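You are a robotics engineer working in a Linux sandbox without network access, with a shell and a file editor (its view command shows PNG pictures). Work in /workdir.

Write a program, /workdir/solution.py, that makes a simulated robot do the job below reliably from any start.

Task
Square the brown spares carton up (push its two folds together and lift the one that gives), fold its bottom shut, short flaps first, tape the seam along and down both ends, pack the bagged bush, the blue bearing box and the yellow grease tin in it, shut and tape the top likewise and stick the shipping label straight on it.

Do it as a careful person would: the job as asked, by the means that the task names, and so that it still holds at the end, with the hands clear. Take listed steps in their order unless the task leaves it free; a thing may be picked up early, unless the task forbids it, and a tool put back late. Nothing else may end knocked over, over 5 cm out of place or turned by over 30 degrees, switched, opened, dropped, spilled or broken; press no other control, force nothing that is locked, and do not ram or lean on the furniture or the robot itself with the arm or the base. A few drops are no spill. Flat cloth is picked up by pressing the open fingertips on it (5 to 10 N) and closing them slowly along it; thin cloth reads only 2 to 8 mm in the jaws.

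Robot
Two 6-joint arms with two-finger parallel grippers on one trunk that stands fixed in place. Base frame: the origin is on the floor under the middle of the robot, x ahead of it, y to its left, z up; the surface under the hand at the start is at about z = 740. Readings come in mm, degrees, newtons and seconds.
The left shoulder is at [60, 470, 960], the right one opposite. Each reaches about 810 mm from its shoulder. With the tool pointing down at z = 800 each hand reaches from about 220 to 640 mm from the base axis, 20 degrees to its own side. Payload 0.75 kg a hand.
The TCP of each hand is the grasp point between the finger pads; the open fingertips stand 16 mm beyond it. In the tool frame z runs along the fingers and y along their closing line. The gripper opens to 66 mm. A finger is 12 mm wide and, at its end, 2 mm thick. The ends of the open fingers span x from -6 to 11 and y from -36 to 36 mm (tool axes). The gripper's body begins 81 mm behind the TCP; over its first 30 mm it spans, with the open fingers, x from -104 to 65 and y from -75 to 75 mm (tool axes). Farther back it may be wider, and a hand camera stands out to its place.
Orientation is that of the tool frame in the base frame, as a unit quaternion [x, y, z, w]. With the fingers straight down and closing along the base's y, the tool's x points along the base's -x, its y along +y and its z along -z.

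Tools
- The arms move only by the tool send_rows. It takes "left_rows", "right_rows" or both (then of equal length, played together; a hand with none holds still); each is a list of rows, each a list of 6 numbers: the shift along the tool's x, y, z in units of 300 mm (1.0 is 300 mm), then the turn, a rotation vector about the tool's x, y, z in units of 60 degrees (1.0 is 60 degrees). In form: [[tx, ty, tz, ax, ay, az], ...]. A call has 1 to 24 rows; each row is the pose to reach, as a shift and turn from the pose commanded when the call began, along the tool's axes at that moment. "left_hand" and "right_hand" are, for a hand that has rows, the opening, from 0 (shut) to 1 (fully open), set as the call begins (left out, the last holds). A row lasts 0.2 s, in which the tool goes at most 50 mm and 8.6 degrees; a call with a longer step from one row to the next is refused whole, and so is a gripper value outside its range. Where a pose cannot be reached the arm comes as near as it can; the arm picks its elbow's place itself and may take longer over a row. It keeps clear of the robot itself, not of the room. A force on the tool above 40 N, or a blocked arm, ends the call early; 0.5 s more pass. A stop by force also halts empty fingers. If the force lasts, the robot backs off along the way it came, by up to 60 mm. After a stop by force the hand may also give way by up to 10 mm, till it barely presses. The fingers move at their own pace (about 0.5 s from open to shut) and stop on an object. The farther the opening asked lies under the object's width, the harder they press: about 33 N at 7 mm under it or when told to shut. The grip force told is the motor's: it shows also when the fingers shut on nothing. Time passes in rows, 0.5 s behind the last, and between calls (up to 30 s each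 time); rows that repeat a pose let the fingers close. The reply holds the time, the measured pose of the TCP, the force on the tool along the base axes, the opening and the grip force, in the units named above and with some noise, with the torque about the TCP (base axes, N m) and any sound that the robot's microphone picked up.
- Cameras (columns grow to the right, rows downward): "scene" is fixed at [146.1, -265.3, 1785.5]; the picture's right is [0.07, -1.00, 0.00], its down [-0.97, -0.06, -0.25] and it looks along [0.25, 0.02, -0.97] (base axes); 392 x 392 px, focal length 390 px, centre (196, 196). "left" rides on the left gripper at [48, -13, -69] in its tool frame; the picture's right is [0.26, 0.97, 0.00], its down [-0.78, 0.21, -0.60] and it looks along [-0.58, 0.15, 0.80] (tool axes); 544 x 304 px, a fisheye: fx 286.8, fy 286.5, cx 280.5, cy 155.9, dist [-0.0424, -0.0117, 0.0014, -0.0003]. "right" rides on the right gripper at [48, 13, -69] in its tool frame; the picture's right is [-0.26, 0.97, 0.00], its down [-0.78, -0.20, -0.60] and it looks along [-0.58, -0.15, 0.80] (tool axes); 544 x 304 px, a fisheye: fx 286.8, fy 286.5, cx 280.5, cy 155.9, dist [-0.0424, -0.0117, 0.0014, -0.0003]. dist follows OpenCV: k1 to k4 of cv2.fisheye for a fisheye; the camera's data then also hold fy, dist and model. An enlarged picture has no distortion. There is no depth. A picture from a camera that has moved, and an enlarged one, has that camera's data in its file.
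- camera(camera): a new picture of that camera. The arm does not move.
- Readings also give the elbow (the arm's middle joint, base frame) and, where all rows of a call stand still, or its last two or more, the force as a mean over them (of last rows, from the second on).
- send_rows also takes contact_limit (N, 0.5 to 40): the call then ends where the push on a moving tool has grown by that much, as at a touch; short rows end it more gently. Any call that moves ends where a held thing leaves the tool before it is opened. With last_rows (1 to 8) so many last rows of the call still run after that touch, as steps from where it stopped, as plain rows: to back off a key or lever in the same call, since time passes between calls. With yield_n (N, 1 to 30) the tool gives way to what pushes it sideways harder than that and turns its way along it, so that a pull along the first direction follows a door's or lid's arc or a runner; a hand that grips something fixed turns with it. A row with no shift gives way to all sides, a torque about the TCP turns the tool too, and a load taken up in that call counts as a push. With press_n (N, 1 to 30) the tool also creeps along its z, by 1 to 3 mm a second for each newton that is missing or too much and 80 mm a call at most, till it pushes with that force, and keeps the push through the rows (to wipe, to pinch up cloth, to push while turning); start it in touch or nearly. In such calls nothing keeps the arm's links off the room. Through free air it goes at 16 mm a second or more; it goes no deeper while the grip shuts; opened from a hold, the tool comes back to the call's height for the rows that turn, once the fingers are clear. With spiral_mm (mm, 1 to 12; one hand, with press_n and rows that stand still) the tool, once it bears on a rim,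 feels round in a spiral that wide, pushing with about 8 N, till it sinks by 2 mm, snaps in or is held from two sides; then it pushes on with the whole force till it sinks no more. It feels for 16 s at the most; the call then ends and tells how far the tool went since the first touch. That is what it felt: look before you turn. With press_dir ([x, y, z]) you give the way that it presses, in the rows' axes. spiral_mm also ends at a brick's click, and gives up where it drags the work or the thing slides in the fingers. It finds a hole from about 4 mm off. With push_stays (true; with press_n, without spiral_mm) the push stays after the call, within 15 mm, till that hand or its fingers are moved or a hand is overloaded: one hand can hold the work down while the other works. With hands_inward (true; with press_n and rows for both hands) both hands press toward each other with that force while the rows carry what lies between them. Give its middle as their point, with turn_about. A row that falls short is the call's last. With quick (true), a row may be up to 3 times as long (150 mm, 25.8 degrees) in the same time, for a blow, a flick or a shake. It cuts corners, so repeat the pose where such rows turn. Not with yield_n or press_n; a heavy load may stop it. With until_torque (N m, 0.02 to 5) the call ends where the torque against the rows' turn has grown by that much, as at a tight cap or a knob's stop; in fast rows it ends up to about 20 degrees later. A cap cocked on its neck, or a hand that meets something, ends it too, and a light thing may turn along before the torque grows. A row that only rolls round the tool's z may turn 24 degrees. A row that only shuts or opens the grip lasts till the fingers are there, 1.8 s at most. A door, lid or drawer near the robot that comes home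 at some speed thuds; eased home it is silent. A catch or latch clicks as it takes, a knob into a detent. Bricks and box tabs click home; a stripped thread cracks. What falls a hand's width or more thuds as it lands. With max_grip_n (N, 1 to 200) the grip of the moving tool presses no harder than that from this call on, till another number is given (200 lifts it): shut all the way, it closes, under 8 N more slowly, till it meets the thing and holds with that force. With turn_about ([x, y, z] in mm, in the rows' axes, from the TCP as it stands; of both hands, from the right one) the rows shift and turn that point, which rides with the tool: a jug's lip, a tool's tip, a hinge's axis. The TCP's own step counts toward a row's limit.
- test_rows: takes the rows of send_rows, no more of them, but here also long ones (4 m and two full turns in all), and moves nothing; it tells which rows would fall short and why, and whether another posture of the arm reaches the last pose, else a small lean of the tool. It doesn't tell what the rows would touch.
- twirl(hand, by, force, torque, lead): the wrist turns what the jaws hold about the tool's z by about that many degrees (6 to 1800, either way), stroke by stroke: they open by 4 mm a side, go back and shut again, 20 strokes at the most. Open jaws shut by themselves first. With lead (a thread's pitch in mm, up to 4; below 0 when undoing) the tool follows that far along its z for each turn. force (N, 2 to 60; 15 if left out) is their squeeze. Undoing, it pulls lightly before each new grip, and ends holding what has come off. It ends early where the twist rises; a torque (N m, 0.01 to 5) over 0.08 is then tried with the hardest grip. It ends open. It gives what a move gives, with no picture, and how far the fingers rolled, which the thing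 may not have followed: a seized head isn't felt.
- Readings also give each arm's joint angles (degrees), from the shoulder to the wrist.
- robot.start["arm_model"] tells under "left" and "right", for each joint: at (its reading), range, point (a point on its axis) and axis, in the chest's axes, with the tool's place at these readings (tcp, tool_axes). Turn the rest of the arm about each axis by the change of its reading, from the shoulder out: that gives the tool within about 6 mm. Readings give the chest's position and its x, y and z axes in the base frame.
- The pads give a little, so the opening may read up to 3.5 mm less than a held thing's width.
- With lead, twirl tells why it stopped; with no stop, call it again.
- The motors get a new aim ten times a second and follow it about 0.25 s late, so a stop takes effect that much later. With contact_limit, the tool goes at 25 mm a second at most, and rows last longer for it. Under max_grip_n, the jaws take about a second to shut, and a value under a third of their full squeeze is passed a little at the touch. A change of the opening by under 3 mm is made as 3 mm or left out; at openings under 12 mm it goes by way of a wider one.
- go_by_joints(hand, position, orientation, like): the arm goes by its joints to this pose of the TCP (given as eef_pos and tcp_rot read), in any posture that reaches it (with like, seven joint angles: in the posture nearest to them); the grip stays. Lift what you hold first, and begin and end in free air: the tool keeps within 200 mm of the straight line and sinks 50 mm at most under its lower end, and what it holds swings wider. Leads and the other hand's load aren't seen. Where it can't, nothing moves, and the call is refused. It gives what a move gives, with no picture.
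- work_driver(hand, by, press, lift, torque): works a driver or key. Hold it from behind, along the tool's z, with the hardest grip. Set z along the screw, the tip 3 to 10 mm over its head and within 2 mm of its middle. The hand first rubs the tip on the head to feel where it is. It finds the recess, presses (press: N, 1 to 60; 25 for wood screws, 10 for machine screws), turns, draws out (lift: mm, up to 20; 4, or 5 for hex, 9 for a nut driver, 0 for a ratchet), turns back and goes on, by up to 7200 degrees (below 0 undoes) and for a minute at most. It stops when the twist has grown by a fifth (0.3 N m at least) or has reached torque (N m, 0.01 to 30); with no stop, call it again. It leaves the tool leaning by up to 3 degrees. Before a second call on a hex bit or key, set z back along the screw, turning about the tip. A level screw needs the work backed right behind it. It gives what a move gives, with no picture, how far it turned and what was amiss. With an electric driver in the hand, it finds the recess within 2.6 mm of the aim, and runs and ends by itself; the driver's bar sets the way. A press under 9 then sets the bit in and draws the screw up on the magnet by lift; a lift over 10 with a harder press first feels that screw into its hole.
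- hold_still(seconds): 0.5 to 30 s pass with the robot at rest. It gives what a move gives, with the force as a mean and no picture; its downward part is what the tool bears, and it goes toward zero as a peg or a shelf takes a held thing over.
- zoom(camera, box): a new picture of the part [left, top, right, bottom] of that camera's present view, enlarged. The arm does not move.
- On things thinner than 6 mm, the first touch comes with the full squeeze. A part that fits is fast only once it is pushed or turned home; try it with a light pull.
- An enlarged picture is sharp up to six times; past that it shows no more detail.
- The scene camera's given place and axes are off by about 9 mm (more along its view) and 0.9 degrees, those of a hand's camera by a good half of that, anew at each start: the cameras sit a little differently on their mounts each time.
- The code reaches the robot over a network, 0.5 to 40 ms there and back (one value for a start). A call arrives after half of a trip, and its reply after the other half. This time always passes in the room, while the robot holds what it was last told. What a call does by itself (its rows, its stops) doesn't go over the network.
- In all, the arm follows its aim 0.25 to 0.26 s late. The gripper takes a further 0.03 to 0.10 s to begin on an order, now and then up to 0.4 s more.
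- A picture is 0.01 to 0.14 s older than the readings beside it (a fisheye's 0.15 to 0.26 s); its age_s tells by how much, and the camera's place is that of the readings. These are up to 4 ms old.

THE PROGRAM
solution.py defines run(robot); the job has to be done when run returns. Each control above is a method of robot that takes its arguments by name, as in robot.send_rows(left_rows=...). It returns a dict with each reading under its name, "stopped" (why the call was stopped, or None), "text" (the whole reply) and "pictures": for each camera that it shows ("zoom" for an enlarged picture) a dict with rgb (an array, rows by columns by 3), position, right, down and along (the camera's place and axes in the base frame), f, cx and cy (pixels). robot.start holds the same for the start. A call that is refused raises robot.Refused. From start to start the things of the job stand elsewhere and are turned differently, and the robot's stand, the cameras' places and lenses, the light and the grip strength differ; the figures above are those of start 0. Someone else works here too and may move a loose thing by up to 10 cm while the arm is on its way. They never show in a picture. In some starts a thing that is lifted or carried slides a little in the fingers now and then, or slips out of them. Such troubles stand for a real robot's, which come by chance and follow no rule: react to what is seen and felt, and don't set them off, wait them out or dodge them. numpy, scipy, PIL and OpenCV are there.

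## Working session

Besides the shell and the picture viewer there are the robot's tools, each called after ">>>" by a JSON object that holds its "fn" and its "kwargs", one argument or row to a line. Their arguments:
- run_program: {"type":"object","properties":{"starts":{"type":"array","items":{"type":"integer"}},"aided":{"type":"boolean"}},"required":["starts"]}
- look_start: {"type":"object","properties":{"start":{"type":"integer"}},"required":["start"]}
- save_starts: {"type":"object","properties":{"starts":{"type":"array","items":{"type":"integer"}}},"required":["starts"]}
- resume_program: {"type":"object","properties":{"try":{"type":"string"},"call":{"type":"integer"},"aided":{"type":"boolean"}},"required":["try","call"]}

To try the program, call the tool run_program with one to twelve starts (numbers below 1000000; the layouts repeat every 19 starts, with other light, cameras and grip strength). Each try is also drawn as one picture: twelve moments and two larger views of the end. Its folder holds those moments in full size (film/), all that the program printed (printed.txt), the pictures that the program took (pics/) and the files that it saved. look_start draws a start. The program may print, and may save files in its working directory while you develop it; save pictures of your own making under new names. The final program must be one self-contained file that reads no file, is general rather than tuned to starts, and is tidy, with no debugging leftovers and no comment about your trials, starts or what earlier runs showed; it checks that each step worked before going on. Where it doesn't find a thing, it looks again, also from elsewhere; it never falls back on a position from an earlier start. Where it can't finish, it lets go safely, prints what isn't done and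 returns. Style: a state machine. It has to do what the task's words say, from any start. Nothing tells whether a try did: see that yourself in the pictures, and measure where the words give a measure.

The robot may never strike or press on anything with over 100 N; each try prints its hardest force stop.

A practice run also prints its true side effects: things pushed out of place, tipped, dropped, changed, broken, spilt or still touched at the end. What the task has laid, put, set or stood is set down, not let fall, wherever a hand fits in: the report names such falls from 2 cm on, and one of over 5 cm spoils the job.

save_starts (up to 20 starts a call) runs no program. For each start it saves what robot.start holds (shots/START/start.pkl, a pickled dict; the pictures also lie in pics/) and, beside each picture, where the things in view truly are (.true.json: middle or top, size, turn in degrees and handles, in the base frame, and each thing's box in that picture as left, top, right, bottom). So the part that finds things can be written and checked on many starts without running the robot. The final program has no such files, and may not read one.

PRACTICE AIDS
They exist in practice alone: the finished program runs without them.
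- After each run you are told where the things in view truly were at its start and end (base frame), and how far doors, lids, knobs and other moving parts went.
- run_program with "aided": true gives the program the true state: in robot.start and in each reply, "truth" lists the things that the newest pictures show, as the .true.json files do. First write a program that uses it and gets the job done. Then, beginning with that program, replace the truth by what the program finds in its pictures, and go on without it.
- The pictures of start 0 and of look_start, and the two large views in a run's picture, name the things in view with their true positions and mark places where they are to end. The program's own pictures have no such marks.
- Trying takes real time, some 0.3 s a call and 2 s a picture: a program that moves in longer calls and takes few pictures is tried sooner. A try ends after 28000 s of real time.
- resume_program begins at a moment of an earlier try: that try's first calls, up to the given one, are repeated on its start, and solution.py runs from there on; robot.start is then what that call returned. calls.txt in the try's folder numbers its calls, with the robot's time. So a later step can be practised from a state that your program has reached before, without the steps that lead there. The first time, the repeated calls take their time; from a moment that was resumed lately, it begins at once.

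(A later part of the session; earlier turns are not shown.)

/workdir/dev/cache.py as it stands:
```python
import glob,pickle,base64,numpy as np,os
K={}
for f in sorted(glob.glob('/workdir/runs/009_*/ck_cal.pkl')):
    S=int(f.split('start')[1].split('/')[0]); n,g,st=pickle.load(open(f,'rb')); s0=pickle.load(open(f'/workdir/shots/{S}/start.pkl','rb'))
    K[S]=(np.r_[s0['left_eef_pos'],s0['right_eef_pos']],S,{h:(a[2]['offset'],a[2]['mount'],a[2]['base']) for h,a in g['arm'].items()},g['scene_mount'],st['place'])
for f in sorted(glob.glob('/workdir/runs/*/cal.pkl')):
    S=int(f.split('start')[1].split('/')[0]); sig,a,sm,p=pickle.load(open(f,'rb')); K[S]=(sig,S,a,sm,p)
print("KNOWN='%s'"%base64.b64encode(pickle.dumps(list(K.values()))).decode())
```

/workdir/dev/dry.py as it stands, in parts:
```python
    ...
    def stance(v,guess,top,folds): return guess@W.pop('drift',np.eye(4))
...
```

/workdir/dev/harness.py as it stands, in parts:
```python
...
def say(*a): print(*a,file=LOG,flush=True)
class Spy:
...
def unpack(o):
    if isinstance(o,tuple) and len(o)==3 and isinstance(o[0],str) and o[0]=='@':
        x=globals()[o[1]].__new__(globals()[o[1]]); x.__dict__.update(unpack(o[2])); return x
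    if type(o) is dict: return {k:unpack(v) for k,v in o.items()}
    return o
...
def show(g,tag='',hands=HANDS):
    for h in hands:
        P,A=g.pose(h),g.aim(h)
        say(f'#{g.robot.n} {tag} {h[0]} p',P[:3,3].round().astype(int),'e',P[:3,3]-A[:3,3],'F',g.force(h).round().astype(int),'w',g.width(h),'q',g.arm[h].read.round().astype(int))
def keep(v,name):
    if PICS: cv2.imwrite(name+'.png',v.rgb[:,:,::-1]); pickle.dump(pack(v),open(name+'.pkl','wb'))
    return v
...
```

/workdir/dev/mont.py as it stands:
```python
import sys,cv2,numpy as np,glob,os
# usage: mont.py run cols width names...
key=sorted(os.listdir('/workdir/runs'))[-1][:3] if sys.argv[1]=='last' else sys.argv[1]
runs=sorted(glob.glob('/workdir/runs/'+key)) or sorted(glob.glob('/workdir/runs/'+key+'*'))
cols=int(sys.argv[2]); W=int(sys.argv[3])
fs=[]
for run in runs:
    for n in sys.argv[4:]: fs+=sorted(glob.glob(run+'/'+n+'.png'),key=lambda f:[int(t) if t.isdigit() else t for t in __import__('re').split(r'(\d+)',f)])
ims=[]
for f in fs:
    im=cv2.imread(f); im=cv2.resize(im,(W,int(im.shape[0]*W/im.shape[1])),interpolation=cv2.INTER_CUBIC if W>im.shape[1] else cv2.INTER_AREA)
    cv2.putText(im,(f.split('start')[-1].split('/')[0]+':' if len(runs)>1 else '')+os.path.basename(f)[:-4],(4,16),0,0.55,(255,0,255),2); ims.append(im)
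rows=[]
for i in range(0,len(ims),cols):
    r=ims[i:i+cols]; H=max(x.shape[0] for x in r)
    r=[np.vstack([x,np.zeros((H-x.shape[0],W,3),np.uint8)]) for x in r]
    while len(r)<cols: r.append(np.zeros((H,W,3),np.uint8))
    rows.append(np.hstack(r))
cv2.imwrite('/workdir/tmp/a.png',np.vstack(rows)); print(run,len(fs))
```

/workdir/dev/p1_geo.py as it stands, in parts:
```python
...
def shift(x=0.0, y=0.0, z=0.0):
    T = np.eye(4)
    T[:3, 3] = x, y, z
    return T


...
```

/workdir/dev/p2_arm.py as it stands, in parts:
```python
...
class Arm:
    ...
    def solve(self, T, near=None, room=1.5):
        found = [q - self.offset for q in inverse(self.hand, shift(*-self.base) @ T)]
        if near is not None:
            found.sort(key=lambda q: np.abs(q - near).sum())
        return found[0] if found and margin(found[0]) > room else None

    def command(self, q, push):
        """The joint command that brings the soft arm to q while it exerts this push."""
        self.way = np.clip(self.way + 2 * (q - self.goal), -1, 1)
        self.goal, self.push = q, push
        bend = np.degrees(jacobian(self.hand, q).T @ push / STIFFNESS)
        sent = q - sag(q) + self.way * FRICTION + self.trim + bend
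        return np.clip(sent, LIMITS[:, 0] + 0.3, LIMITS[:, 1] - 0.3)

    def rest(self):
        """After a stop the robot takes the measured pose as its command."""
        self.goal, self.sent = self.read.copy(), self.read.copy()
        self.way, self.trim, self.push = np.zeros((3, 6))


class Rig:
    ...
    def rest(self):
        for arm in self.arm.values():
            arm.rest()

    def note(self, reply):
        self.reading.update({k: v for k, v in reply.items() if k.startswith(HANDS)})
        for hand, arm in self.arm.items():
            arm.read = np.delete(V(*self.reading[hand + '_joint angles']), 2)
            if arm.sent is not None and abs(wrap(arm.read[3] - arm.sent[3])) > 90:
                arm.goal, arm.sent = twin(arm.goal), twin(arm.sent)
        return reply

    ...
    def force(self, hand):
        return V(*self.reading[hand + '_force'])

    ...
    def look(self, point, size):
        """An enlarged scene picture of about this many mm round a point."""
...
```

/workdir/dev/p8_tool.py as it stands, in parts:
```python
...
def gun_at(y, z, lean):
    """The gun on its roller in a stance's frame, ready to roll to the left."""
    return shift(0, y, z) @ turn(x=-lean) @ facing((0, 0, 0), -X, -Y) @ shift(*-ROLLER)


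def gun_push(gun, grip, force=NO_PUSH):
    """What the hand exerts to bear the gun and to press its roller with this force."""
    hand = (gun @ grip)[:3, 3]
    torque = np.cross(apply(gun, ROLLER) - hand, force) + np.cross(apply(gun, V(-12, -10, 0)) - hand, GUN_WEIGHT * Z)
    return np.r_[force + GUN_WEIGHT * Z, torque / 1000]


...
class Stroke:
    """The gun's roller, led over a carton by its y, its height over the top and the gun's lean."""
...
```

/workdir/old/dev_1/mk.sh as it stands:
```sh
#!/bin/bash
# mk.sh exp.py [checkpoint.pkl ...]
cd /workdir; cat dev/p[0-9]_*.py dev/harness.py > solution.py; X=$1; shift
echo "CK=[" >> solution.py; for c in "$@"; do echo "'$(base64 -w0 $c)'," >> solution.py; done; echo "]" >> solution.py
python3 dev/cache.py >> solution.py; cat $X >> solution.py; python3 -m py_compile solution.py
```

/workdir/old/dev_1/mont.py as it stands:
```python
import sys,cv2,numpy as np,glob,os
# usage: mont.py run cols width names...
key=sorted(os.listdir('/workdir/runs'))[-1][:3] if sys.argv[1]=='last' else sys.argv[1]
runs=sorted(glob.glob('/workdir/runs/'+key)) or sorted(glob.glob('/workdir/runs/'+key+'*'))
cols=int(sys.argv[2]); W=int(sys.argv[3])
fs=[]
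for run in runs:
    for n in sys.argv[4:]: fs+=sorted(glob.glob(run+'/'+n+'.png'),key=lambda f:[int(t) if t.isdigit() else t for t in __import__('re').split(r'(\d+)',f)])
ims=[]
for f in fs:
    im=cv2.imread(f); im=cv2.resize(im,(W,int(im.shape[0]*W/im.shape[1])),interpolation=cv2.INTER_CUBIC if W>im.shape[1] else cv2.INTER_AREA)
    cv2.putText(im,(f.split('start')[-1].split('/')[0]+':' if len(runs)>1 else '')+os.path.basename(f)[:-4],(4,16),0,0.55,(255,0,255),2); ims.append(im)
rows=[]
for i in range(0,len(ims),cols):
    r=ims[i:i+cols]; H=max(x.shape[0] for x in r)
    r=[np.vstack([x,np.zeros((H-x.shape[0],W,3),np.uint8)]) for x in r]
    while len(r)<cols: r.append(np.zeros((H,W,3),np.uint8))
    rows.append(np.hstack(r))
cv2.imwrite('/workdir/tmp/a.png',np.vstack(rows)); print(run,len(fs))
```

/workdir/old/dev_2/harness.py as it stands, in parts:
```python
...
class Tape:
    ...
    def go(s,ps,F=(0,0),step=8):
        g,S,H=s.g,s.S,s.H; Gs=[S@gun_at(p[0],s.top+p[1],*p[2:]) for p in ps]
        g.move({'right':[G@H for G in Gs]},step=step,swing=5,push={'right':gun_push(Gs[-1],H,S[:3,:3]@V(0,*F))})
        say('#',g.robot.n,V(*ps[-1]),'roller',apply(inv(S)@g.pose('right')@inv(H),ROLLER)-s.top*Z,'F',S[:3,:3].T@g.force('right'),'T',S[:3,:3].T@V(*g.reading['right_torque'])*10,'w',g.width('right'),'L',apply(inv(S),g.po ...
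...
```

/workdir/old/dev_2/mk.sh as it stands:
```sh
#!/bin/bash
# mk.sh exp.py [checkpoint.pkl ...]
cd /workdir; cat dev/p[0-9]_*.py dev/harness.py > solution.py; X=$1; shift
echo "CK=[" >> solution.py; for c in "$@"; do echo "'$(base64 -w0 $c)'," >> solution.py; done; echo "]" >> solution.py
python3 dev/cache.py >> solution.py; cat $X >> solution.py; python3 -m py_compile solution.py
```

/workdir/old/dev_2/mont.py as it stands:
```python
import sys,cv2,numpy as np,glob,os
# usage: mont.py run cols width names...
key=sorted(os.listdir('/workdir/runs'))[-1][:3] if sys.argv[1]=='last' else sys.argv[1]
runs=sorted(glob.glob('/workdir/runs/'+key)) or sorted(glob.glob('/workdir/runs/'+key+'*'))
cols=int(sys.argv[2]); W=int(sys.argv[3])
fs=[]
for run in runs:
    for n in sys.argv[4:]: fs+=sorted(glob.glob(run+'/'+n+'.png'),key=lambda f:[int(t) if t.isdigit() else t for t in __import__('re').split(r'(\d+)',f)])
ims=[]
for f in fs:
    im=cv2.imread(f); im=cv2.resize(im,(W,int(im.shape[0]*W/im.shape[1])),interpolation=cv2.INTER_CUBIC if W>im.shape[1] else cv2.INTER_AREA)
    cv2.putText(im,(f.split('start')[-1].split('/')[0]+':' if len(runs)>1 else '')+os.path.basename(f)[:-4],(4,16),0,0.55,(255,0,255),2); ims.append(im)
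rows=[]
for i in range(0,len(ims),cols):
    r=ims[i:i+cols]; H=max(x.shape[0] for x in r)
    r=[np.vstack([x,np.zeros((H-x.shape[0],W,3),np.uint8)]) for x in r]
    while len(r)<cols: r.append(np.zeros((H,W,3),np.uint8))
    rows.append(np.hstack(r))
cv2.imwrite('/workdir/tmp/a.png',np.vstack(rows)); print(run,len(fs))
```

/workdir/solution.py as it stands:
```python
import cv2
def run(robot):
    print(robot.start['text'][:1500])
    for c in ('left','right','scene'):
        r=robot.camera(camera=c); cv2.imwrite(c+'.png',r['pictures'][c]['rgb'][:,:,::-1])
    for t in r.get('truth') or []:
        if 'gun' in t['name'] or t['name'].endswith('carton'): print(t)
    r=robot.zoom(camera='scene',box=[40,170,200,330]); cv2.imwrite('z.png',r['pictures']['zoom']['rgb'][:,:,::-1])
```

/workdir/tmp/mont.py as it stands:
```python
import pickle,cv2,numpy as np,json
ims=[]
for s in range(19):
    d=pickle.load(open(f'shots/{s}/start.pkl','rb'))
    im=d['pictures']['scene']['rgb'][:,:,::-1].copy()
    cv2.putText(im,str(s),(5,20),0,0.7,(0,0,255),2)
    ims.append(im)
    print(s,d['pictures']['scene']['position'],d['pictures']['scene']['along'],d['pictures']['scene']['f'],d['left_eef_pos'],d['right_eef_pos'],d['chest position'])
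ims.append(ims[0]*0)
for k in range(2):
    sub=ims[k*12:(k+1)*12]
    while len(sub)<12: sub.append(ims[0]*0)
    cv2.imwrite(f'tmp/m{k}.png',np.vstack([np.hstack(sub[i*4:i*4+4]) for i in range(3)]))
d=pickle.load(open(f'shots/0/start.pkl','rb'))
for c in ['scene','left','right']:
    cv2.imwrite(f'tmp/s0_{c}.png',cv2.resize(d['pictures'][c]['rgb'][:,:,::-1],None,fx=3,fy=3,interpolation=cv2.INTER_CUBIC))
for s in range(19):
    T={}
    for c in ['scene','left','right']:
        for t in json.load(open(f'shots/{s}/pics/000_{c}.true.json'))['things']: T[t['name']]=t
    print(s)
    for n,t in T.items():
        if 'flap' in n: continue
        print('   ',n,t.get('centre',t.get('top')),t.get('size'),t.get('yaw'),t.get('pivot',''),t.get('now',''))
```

>>> {"fn": "resume_program", "kwargs": {
  "try": "065_start14",
  "call": 416,
  "aided": true
}}

```text
start 14: the program ran to its end; ended at 725 s after 4 calls; force stops 0; side effects: spares carton front top is still touched; spares gun is still touched; picture: runs/066_start14/film.png
truly, at the start (base frame, mm): brown spares carton middle [402.0, -238.0, 742.0], turned -99.0 degrees; bagged bush middle [594.0, -177.0, 760.0], turned 57.0 degrees; brown spares carton inside top [358.0, -231.0, 828.0], turned -99.0 degrees; blue bearing box middle [340.0, -8.0, 751.0], turned 168.0 degrees; yellow grease tin middle [468.0, 214.0, 755.0], turned 127.0 degrees; shipping label middle [540.0, 14.0, 815.0], turned -103.0 degrees; brown spares carton left wall middle [407.0, -203.0, 749.0], turned to 2.0 degrees (shut 90.0, open 0.0); brown spares carton back wall middle [376.0, -406.0, 752.0], turned to 178.0 degrees (shut 90.0, open 0.0); brown spares carton front top flap middle [495.0, -252.0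, 742.0], turned to 0.0 degrees (shut 90.0, open 0.0); brown spares carton left top flap middle [496.0, -217.0, 749.0], turned to 0.0 degrees (shut 90.0, open 0.0); brown spares carton back top flap middle [469.0, -420.0, 752.0], turned to 0.0 degrees (shut 90.0, open 0.0); brown spares carton front bottom flap middle [309.0, -224.0, 742.0], turned to 0.0 degrees (shut 90.0, open 0.0); brown spares carton left bottom flap middle [318.0, -190.0, 749.0], turned to 0.0 degrees (shut 90.0, open 0.0); brown spares carton back bottom flap middle [283.0, -392.0, 752.0], turned to 0.0 degrees (shut 90.0, open 0.0); label feeder middle [565.0, 8.0, 777.0], turned -103.0 degrees; carton leaflet middle [787.0, -298.0, 873.0], turned -92.0 degrees
truly, at the end (base frame, mm): brown spares carton middle [464.0, -140.0, 792.0], turned -63.0 degrees; brown spares carton inside top [387.0, -180.0, 748.0], turned -63.0 degrees; blue bearing box middle [416.0, -166.0, 756.0], turned 161.0 degrees; yellow grease tin middle [375.0, -224.0, 761.0], turned -32.0 degrees; shipping label middle [540.0, 14.0, 815.0], turned -103.0 degrees; red tape gun middle [274.0, 47.0, 880.0], turned -60.0 degrees; brown spares carton left top flap middle [354.0, -112.0, 839.0], turned to 90.0 degrees (shut 90.0, open 0.0); brown spares carton front top flap middle [426.0, -160.0, 844.0], turned to 88.6 degrees (shut 90.0, open 0.0); brown spares carton left wall middle [333.0, -74.0, 792.0], turned to 87.7 degrees (shut 90.0, open 0.0); brown spares carton left bottom flap middle [354.0, -112.0, 745.0], turned to 89.7 degrees (shut 90.0, open 0.0); brown spares carton front bottom flap middle [426.0, -160.0, 742.0], turned to 90.0 degrees (shut 90.0, open 0.0); brown spares carton back top flap middle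 [343.0, -209.0, 869.0], turned to 53.3 degrees (shut 90.0, open 0.0); brown spares carton right top flap middle [423.0, -253.0, 839.0], turned to 90.0 degrees (shut 90.0, open 0.0); brown spares carton back bottom flap middle [351.0, -205.0, 742.0], turned to 90.0 degrees (shut 90.0, open 0.0); brown spares carton back wall middle [313.0, -225.0, 792.0], turned to 92.3 degrees (shut 90.0, open 0.0); label feeder middle [565.0, 8.0, 777.0], turned -103.0 degrees
truly, parts that move: brown spares carton left wall turns from 90 (shut) to 0 (open) degrees: 2 at the start, 2 to 87.8 on the way, 87.7 at the end; brown spares carton back wall turns from 90 (shut) to 0 (open) degrees: 178 at the start, 92.2 to 178 on the way, 92.3 at the end; brown spares carton front top flap turns from 90 (shut) to 0 (open) degrees: 0 at the start, 0 to 90.3 on the way, 88.6 at the end; brown spares carton left top flap turns from 90 (shut) to 0 (open) degrees: 0 at the start, 0 to 172 on the way, 90 at the end; brown spares carton back top flap turns from 90 (shut) to 0 (open) degrees: 0 at the start, 0 to 90.3 on the way, 53.3 at the end; brown spares carton front bottom flap turns from 90 (shut) to 0 (open) degrees: 0 at the start, 0 to 90.1 on the way, 90 at the end; brown spares carton left bottom flap turns from 90 (shut) to 0 (open) degrees: 0 at the start, 0 to 89.8 on the way, 89.7 at the end; brown spares carton back bottom flap turns from 90 (shut) to 0 (open) degrees: 0 at the start, 0 to 90.1 on the way, 90 at the end
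t: 725.0
left_eef_pos: [393.9, -70.0, 852.7]
left_tcp_rot: [0.705, 0.536, -0.364, 0.289]
left_force: [-0.4, 1.3, 4.3]
left_torque: [0.01, 0.01, 0.05]
left_grip_width: 20.1
left_grasp_force: 0.1
left_joint angles: [45.5, 50.2, 0.0, 67.5, 66.5, 50.1, -100.5]
left_elbow: [248.0, 277.8, 1105.8]
right_eef_pos: [265.0, 87.5, 883.0]
right_tcp_rot: [-0.394, 0.728, -0.318, 0.462]
right_force: [-0.2, -4.6, -2.9]
right_torque: [0.26, 0.07, 0.07]
right_grip_width: 21.9
right_grasp_force: 33.5
right_joint angles: [88.0, 61.7, 0.0, 46.3, -68.1, 87.1, 45.3]
right_elbow: [69.9, -178.1, 1050.0]
right joints allow a turn about the tool's z of: [130.0, -90.0]
chest position: [-0.1, -0.1, 960.0]
chest axes: [[1.0, 0.0, 0.0], [0.0, 1.0, 0.0], [0.0, 0.0, 1.0]]
stops so far: 1
stopped in row 6 (right hand): the arm was blocked; the commanded pose is now the measured one
{'name': 'brown spares carton', 'centre': [464.0, -140.0, 792.0], 'size': [240.0, 101.0, 4.0], 'yaw': -63.0, 'tilt': 90, 'foot_top_z': [742.0, 843.0]}
{'name': 'red tape gun', 'centre': [274.0, 47.0, 880.0], 'size': [307.0, 125.0, 58.0], 'yaw': -60.0, 'tilt': 91, 'foot_top_z': [741.0, 1020.0], 'handles': [[232.0, 122.0, 920.0]]}
```

```bash
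cd /workdir; python3 dev/mont.py 066_start14 2 640 'left.png' 'right.png' 'z.png' 'scene.png'
```

```text
Traceback (most recent call last):
  File "/workdir/dev/mont.py", line 19, in <module>
    cv2.imwrite('/workdir/tmp/a.png',np.vstack(rows)); print(run,len(fs))
                                     ~~~~~~~~~^^^^^^
ValueError: need at least one array to concatenate
```

View /workdir/tmp/a.png

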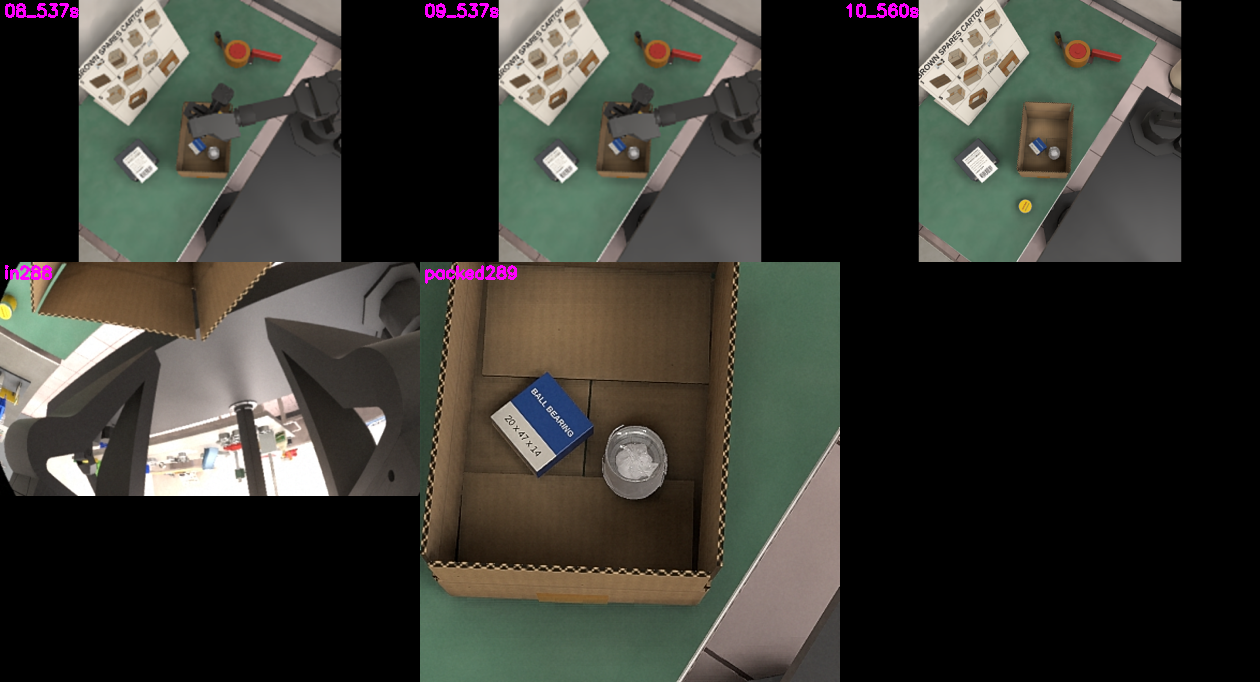

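```bash
cd /workdir; cat dev/mont.py; ls runs/066_start14
```

```text
import sys,cv2,numpy as np,glob,os
# usage: mont.py run cols width names...
key=sorted(os.listdir('/workdir/runs'))[-1][:3] if sys.argv[1]=='last' else sys.argv[1]
runs=sorted(glob.glob('/workdir/runs/'+key)) or sorted(glob.glob('/workdir/runs/'+key+'*'))
cols=int(sys.argv[2]); W=int(sys.argv[3])
fs=[]
for run in runs:
    for n in sys.argv[4:]: fs+=sorted(glob.glob(run+'/'+n+'.png'),key=lambda f:[int(t) if t.isdigit() else t for t in __import__('re').split(r'(\d+)',f)])
ims=[]
for f in fs:
    im=cv2.imread(f); im=cv2.resize(im,(W,int(im.shape[0]*W/im.shape[1])),interpolation=cv2.INTER_CUBIC if W>im.shape[1] else cv2.INTER_AREA)
    cv2.putText(im,(f.split('start')[-1].split('/')[0]+':' if len(runs)>1 else '')+os.path.basename(f)[:-4],(4,16),0,0.55,(255,0,255),2); ims.append(im)
rows=[]
for i in range(0,len(ims),cols):
    r=ims[i:i+cols]; H=max(x.shape[0] for x in r)
    r=[np.vstack([x,np.zeros((H-x.shape[0],W,3),np.uint8)]) for x in r]
    while len(r)<cols: r.append(np.zeros((H,W,3),np.uint8))
    rows.append(np.hstack(r))
cv2.imwrite('/workdir/tmp/a.png',np.vstack(rows)); print(run,len(fs))
calls.txt
film
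film.png
left.png
pics
printed.txt
right.png
scene.png
solution.py
z.png
```

```bash
cd /workdir; python3 dev/mont.py 066 2 640 left right z scene
```

```text
/workdir/runs/066_start14 4
```

View /workdir/tmp/a.png

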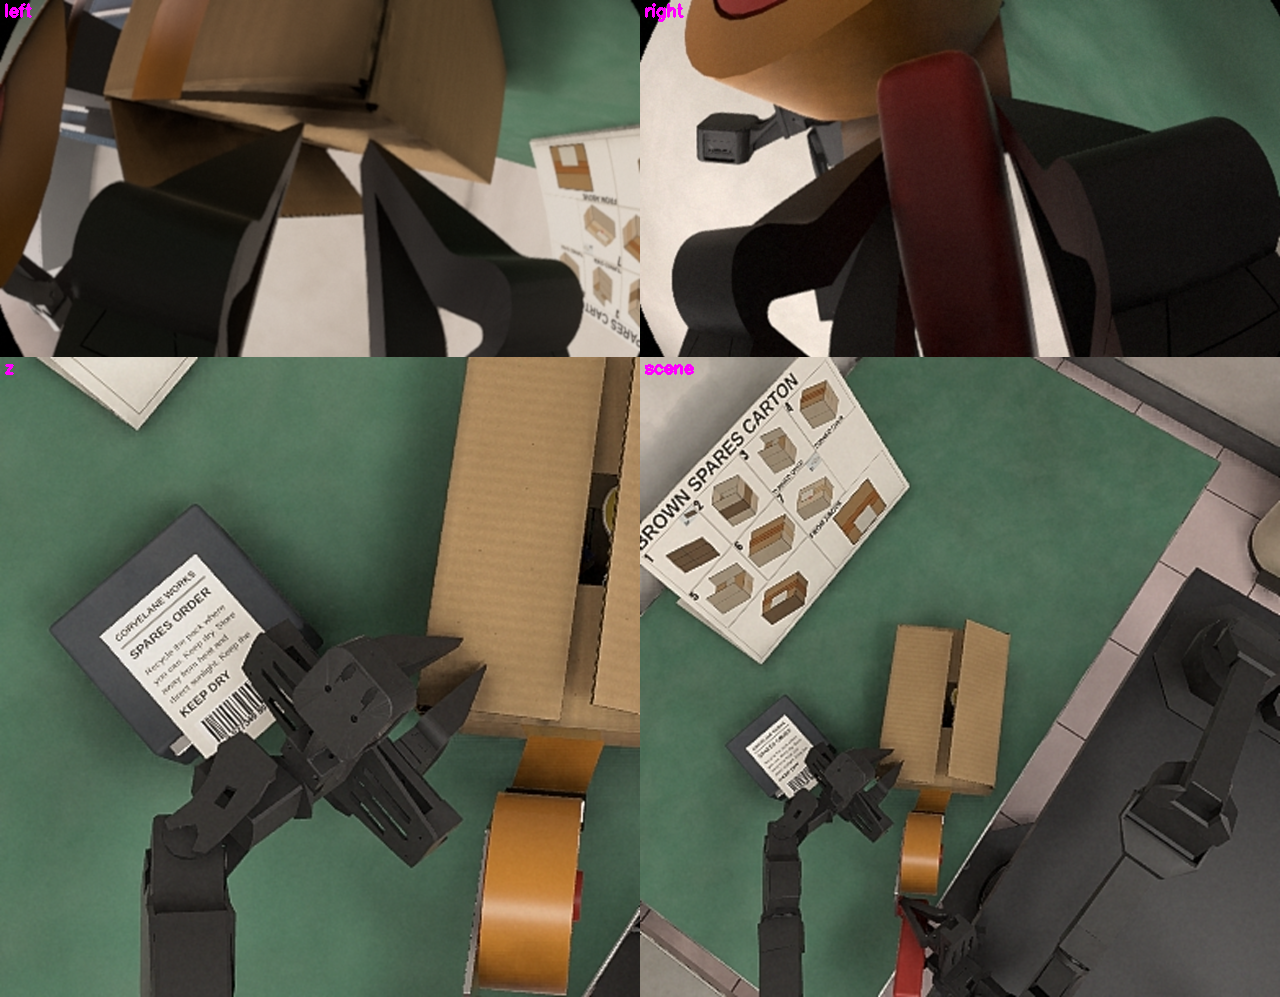

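```bash
cd /workdir; cat dev/mk.sh; cat dev/first.py; cat > tmp/x1.py <<'E'
def run(robot):
    n,p,state=pickle.loads(base64.b64decode(CK[0])); job=unpack(p); g=job.rig; g.robot=Spy(robot,415)
    for a in g.arm.values(): a.sent=None
    g.note(robot.start); arm=g.arm['right']; g.arm['left'].rest()
    seen=GRIP@shift(0,0,0)
    st=Stroke(g,job.stance,job.top,GRIP)
    G=job.stance@gun_at(187.1,job.top-55,55)
    q=arm.solve(G@GRIP,arm.read); arm.goal=q; arm.way=V(1,1,-1,-1,1,-1); arm.sent=arm.command(q,gun_push(G,GRIP))
    show(g,'start',['right']); keep(g.see('left'),'l0'); keep(g.look(G[:3,3],400),'z0')
    for i,(y,z,l) in enumerate([(185,-48,53),(183,-41,51),(181,-34,49),(179,-27,47),(177,-20,45),(177,0,41),(177,20,37),(177,50,30)]):
        try: st.go([(y,z,l)],step=8)
        except Trouble as t: say('T',t)
        say('   q',arm.read,'goal',arm.goal,'F',g.force('right'),g.reading['right_torque'])
    keep(g.see('left'),'l1'); keep(g.look(G[:3,3],400),'z1')
E
dev/mk.sh tmp/x1.py runs/065_start14/ck_383_tape.pkl
```

```text
#!/bin/bash
# mk.sh ['python lines'] [checkpoint.pkl ...]
cd /workdir; cat dev/p[0-9]_*.py dev/harness.py > solution.py
X="$1"; shift
echo "CK=[" >> solution.py; for f in "$@"; do echo "'$(base64 -w0 $f)'," >> solution.py; done; echo "]" >> solution.py
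python3 dev/cache.py >> solution.py; if [ -f "$X" ]; then cat "$X"; else echo "$X"; fi >> solution.py; python3 -m py_compile solution.py
STOP_AT=lambda job,name: sum(job.troubles.values())>job.__dict__.setdefault('t0',sum(job.troubles.values()))
```

>>> {"fn": "resume_program", "kwargs": {
  "try": "065_start14",
  "call": 415,
  "aided": true
}}

```text
start 14: the program ran to its end; ended at 736 s after 12 calls; force stops 0; side effects: spares carton front top is still touched; spares gun is still touched; picture: runs/067_start14/film.png
truly, at the start (base frame, mm): brown spares carton middle [402.0, -238.0, 742.0], turned -99.0 degrees; bagged bush middle [594.0, -177.0, 760.0], turned 57.0 degrees; brown spares carton inside top [358.0, -231.0, 828.0], turned -99.0 degrees; blue bearing box middle [340.0, -8.0, 751.0], turned 168.0 degrees; yellow grease tin middle [468.0, 214.0, 755.0], turned 127.0 degrees; shipping label middle [540.0, 14.0, 815.0], turned -103.0 degrees; brown spares carton left wall middle [407.0, -203.0, 749.0], turned to 2.0 degrees (shut 90.0, open 0.0); brown spares carton back wall middle [376.0, -406.0, 752.0], turned to 178.0 degrees (shut 90.0, open 0.0); brown spares carton front top flap middle [495.0, -252.0, 742.0], turned to 0.0 degrees (shut 90.0, open 0.0); brown spares carton left top flap middle [496.0, -217.0, 749.0], turned to 0.0 degrees (shut 90.0, open 0.0); brown spares carton back top flap middle [469.0, -420.0, 752.0], turned to 0.0 degrees (shut 90.0, open 0.0); brown spares carton front bottom flap middle [309.0, -224.0, 742.0], turned to 0.0 degrees (shut 90.0, open 0.0); brown spares carton left bottom flap middle [318.0, -190.0, 749.0], turned to 0.0 degrees (shut 90.0, open 0.0); brown spares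 carton back bottom flap middle [283.0, -392.0, 752.0], turned to 0.0 degrees (shut 90.0, open 0.0); label feeder middle [565.0, 8.0, 777.0], turned -103.0 degrees; carton leaflet middle [787.0, -298.0, 873.0], turned -92.0 degrees
truly, at the end (base frame, mm): brown spares carton middle [459.0, -135.0, 792.0], turned -64.0 degrees; shipping label middle [540.0, 14.0, 815.0], turned -103.0 degrees; brown spares carton left top flap middle [349.0, -105.0, 839.0], turned to 89.8 degrees (shut 90.0, open 0.0); red tape gun middle [297.0, -2.0, 1056.0], turned -54.0 degrees; brown spares carton front top flap middle [420.0, -154.0, 843.0], turned to 90.1 degrees (shut 90.0, open 0.0); brown spares carton left wall middle [329.0, -67.0, 792.0], turned to 87.7 degrees (shut 90.0, open 0.0); brown spares carton left bottom flap middle [349.0, -105.0, 745.0], turned to 89.7 degrees (shut 90.0, open 0.0); brown spares carton back top flap middle [345.0, -199.0, 843.0], turned to 90.0 degrees (shut 90.0, open 0.0); brown spares carton right top flap middle [416.0, -248.0, 839.0], turned to 89.8 degrees (shut 90.0, open 0.0); brown spares carton back wall middle [307.0, -218.0, 792.0], turned to 92.3 degrees (shut 90.0, open 0.0); label feeder middle [565.0, 8.0, 777.0], turned -103.0 degrees; carton leaflet middle [787.0, -298.0, 873.0], turned -92.0 degrees
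truly, parts that move: brown spares carton left wall turns from 90 (shut) to 0 (open) degrees: 2 at the start, 2 to 87.8 on the way, 87.7 at the end; brown spares carton back wall turns from 90 (shut) to 0 (open) degrees: 178 at the start, 92.2 to 178 on the way, 92.3 at the end; brown spares carton front top flap turns from 90 (shut) to 0 (open) degrees: 0 at the start, 0 to 90.3 on the way, 90.1 at the end; brown spares carton left top flap turns from 90 (shut) to 0 (open) degrees: 0 at the start, 0 to 171.6 on the way, 89.8 at the end; brown spares carton back top flap turns from 90 (shut) to 0 (open) degrees: 0 at the start, 0 to 90.3 on the way, 90 at the end; brown spares carton front bottom flap turns from 90 (shut) to 0 (open) degrees: 0 at the start, 0 to 90.1 on the way, 90 at the end; brown spares carton left bottom flap turns from 90 (shut) to 0 (open) degrees: 0 at the start, 0 to 89.8 on the way, 89.7 at the end; brown spares carton back bottom flap turns from 90 (shut) to 0 (open) degrees: 0 at the start, 0 to 90.1 on the way, 90 at the end
```

```bash
cd /workdir; cat runs/067_start14/log.txt | cut -c1-200; python3 dev/mont.py 067 2 560 l0 l1 z0 z1
```

```text
#415 start r p [256 104 928] e [2.8 0.3 6.3] F [ 0 -6 -3] w 22.5 q [ 89  63  36 -70  90  40]
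# 418 [185. -48.  53.] [0. 0.] roller [ -5.1 177.1 -68.9] w 22.5 felt -0.7 L [ 67.  96. 120.]
   q [ 88.7  62.7  41.3 -69.4  88.8  42.5] goal [ 88.7  58.   44.8 -69.3  87.1  44.5] F [ 0.3 17.8 -9. ] [0.19, 0.06, -0.05]
  STOP #419 stopped in row 2 (right hand): the arm was blocked; the commanded pose is now the measured one
T stopped in row 2 (right hand): the arm was blocked; the commanded pose is now the measured one
   q [ 88.2  62.6  46.  -68.3  87.   44.8] goal [ 88.2  62.6  46.  -68.3  87.   44.8] F [-1.2 -3.9 -3. ] [0.28, 0.06, 0.1]
  STOP #420 stopped in row 6 (right hand): the arm was blocked; the commanded pose is now the measured one
T stopped in row 6 (right hand): the arm was blocked; the commanded pose is now the measured one
   q [ 88.3  61.9  49.  -68.8  86.   45.1] goal [ 88.3  61.9  49.  -68.8  86.   45.1] F [ 0.8 -0.5 -0.9] [-0.05, -0.12, 0.04]
# 421 [179. -27.  47.] [0. 0.] roller [  1.4 181.8 -18.3] w 21.9 felt -0.5 L [ 67.  96. 121.]
   q [ 87.5  46.6  56.6 -67.7  82.9  50.6] goal [ 87.4  47.9  56.1 -67.3  83.   49.9] F [-0.2  7.1 -5.1] [0.19, 0.02, -0.03]
# 422 [177. -20.  45.] [0. 0.] roller [  2.8 180.2 -11.1] w 21.9 felt -0.4 L [ 67.  96. 121.]
   q [ 87.   43.7  59.5 -67.3  81.5  52.1] goal [ 86.9  44.8  59.2 -66.7  81.6  51.3] F [ 0.4  6.6 -4.9] [0.18, 0.05, -0.08]
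# 423 [177.   0.  41.] [0. 0.] roller [  2.2 180.3  10.2] w 21.9 felt -0.4 L [ 67.  96. 121.]
   q [ 86.1  38.4  62.5 -65.5  79.9  53. ] goal [ 86.   39.6  62.4 -65.1  79.9  52.2] F [ 0.3  5.9 -4.6] [0.17, 0.06, -0.04]
# 424 [177.  20.  37.] [0. 0.] roller [  0.7 180.6  30.3] w 21.9 felt -0.2 L [ 67.  96. 121.]
   q [ 85.3  33.4  65.3 -63.8  78.3  53.9] goal [ 85.1  34.8  65.  -63.4  78.2  52.8] F [ 0.6  6.6 -3.4] [0.18, 0.04, -0.05]
# 425 [177.  50.  30.] [0. 0.] roller [  1.2 179.1  60.9] w 21.9 felt -0.1 L [ 67.  96. 121.]
   q [ 83.5  25.5  69.9 -61.1  74.6  54.9] goal [ 83.2  27.3  68.8 -60.3  75.   53.7] F [ 1.2  5.7 -3.6] [0.17, 0.06, -0.04]
/workdir/runs/067_start14 4
```

View /workdir/tmp/a.png

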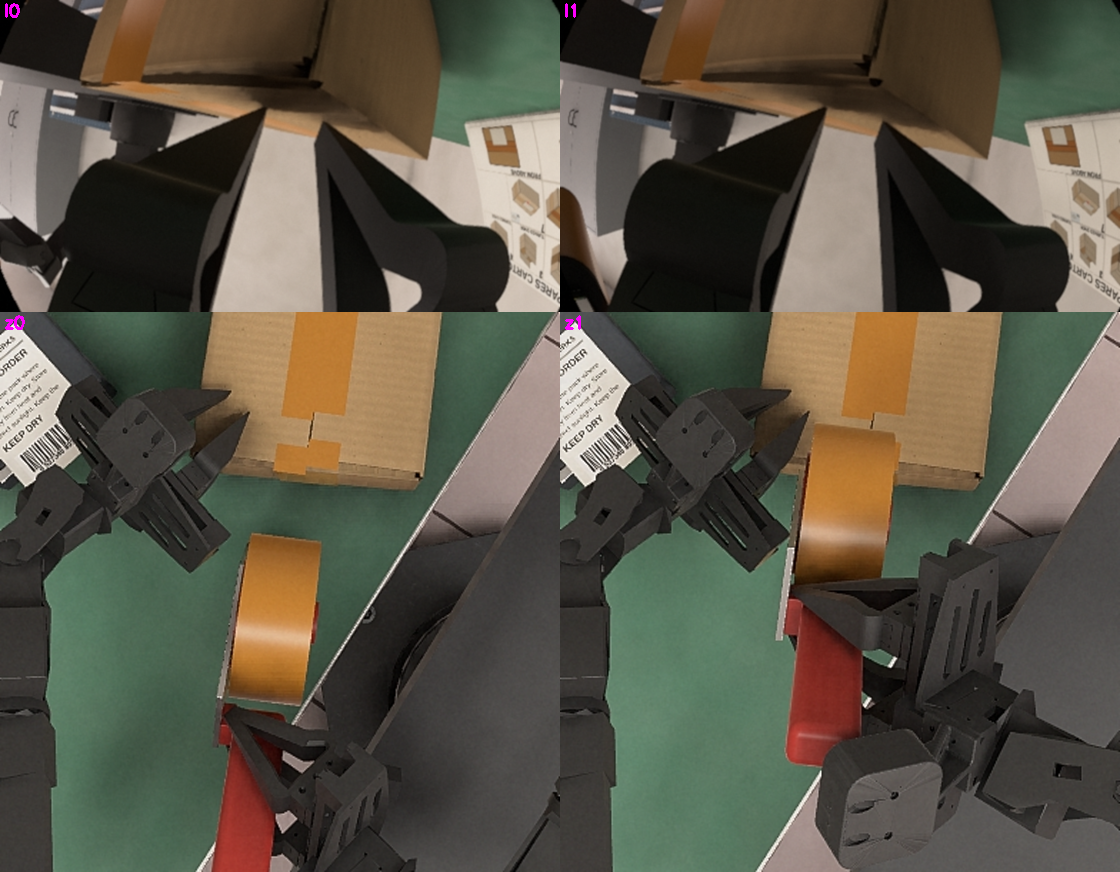

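```bash
cd /workdir; ls -t runs | tail -70 | sort | tr '\n' ' '; grep -n -iE "cut|lean" dev/e1[0-9].py dev/e2*.py | cut -c1-260 | head -50
```

```text
002_start0 003_start7 004_start7 005_start10 005_start13 005_start7 006_start13 007_start13 008_start13 008_start7 009_start10 009_start13 009_start15 009_start7 010_start15 011_start13 011_start15 011_start7 012_start13 012_start15 012_start7 013_start13 013_start7 014_start13 014_start7 015_start13 015_start7 016_start15 017_start13 017_start15 018_start13 019_start13 020_start15 021_start13 022_start13 023_start13 024_start13 025_start13 026_start13 027_start13 028_start13 029_start13 030_start13 031_start13 032_start13 033_start13 034_start13 035_start13 036_start13 037_start13 038_start13 039_start13 040_start13 041_start13 042_start13 043_start13 044_start13 045_start13 046_start13 047_start13 048_start13 049_start13 050_start13 051_start13 052_start13 053_start13 054_start1 054_start12 054_start2 054_start8 dev/e10.py:4:def holdpose(S,top,x,y,z,lean=30,f=1): return S@facing(V(x,y,top+3.7+z),V(0,-sin(lean),-cos(lean)),f*X)@shift(-3,0,-16)
dev/e10.py:7:def gunat(p,lean):
dev/e10.py:8:    T=np.eye(4); T[:3,:3]=np.column_stack([-Z,-Y,-X]); return shift(*p)@turn(x=-lean)@T@shift(-104,60)
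dev/e10.py:21:    def at(y,z,lean=0,x=0): return S@gunat((x,y,z),lean)@H
dev/e11.py:4:def holdpose(S,top,x,y,z,lean=30,f=1): return S@facing(V(x,y,top+3.7+z),V(0,-sin(lean),-cos(lean)),f*X)@shift(-3,0,-16)
dev/e11.py:7:def gunat(p,lean):
dev/e11.py:8:    T=np.eye(4); T[:3,:3]=np.column_stack([-Z,-Y,-X]); return shift(*p)@turn(x=-lean)@T@shift(-104,60)
dev/e11.py:21:    def at(y,z,lean=0,x=0): return S@gunat((x,y,z),lean)@H
dev/e13.py:1:def gunat(p,lean):
dev/e13.py:2:    T=np.eye(4); T[:3,:3]=np.column_stack([-Z,-Y,-X]); return shift(*p)@turn(x=-lean)@T@shift(-104,60)
dev/e16.py:1:def corner(S,top,head,lean,z=0,x=58,y=85):
dev/e16.py:3:    return S@tips_at(V(x,y,top+3+z),-d*sin(lean)-Z*cos(lean),V(cos(head),-sin(head),0))
dev/e20.py:1:def corner(S,top,head,lean,z=0,x=58,y=85):
dev/e20.py:3:    return S@tips_at(V(x,y,top+3+z),-d*sin(lean)-Z*cos(lean),V(cos(head),-sin(head),0))
dev/e25.py:7:    def R(x,z,lean,f): return Lb@tips_at(V(x,0,z+5*sin(lean)),V(-sin(lean),0,-cos(lean)),f*Y)
dev/e25.py:8:    def mk(lean,f): return [R(120,90,lean,f),R(40,30,lean,f),R(40,0,lean,f),R(-50,0,lean,f)]
dev/e26.py:20:    def make(lean,roll): return [A@tips_at(V(0,0,z),V(sin(lean),0,-cos(lean)),V(sin(roll),cos(roll),0)) for A,z in ((F,80),(F,0),(d,0),(d,80))]
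```

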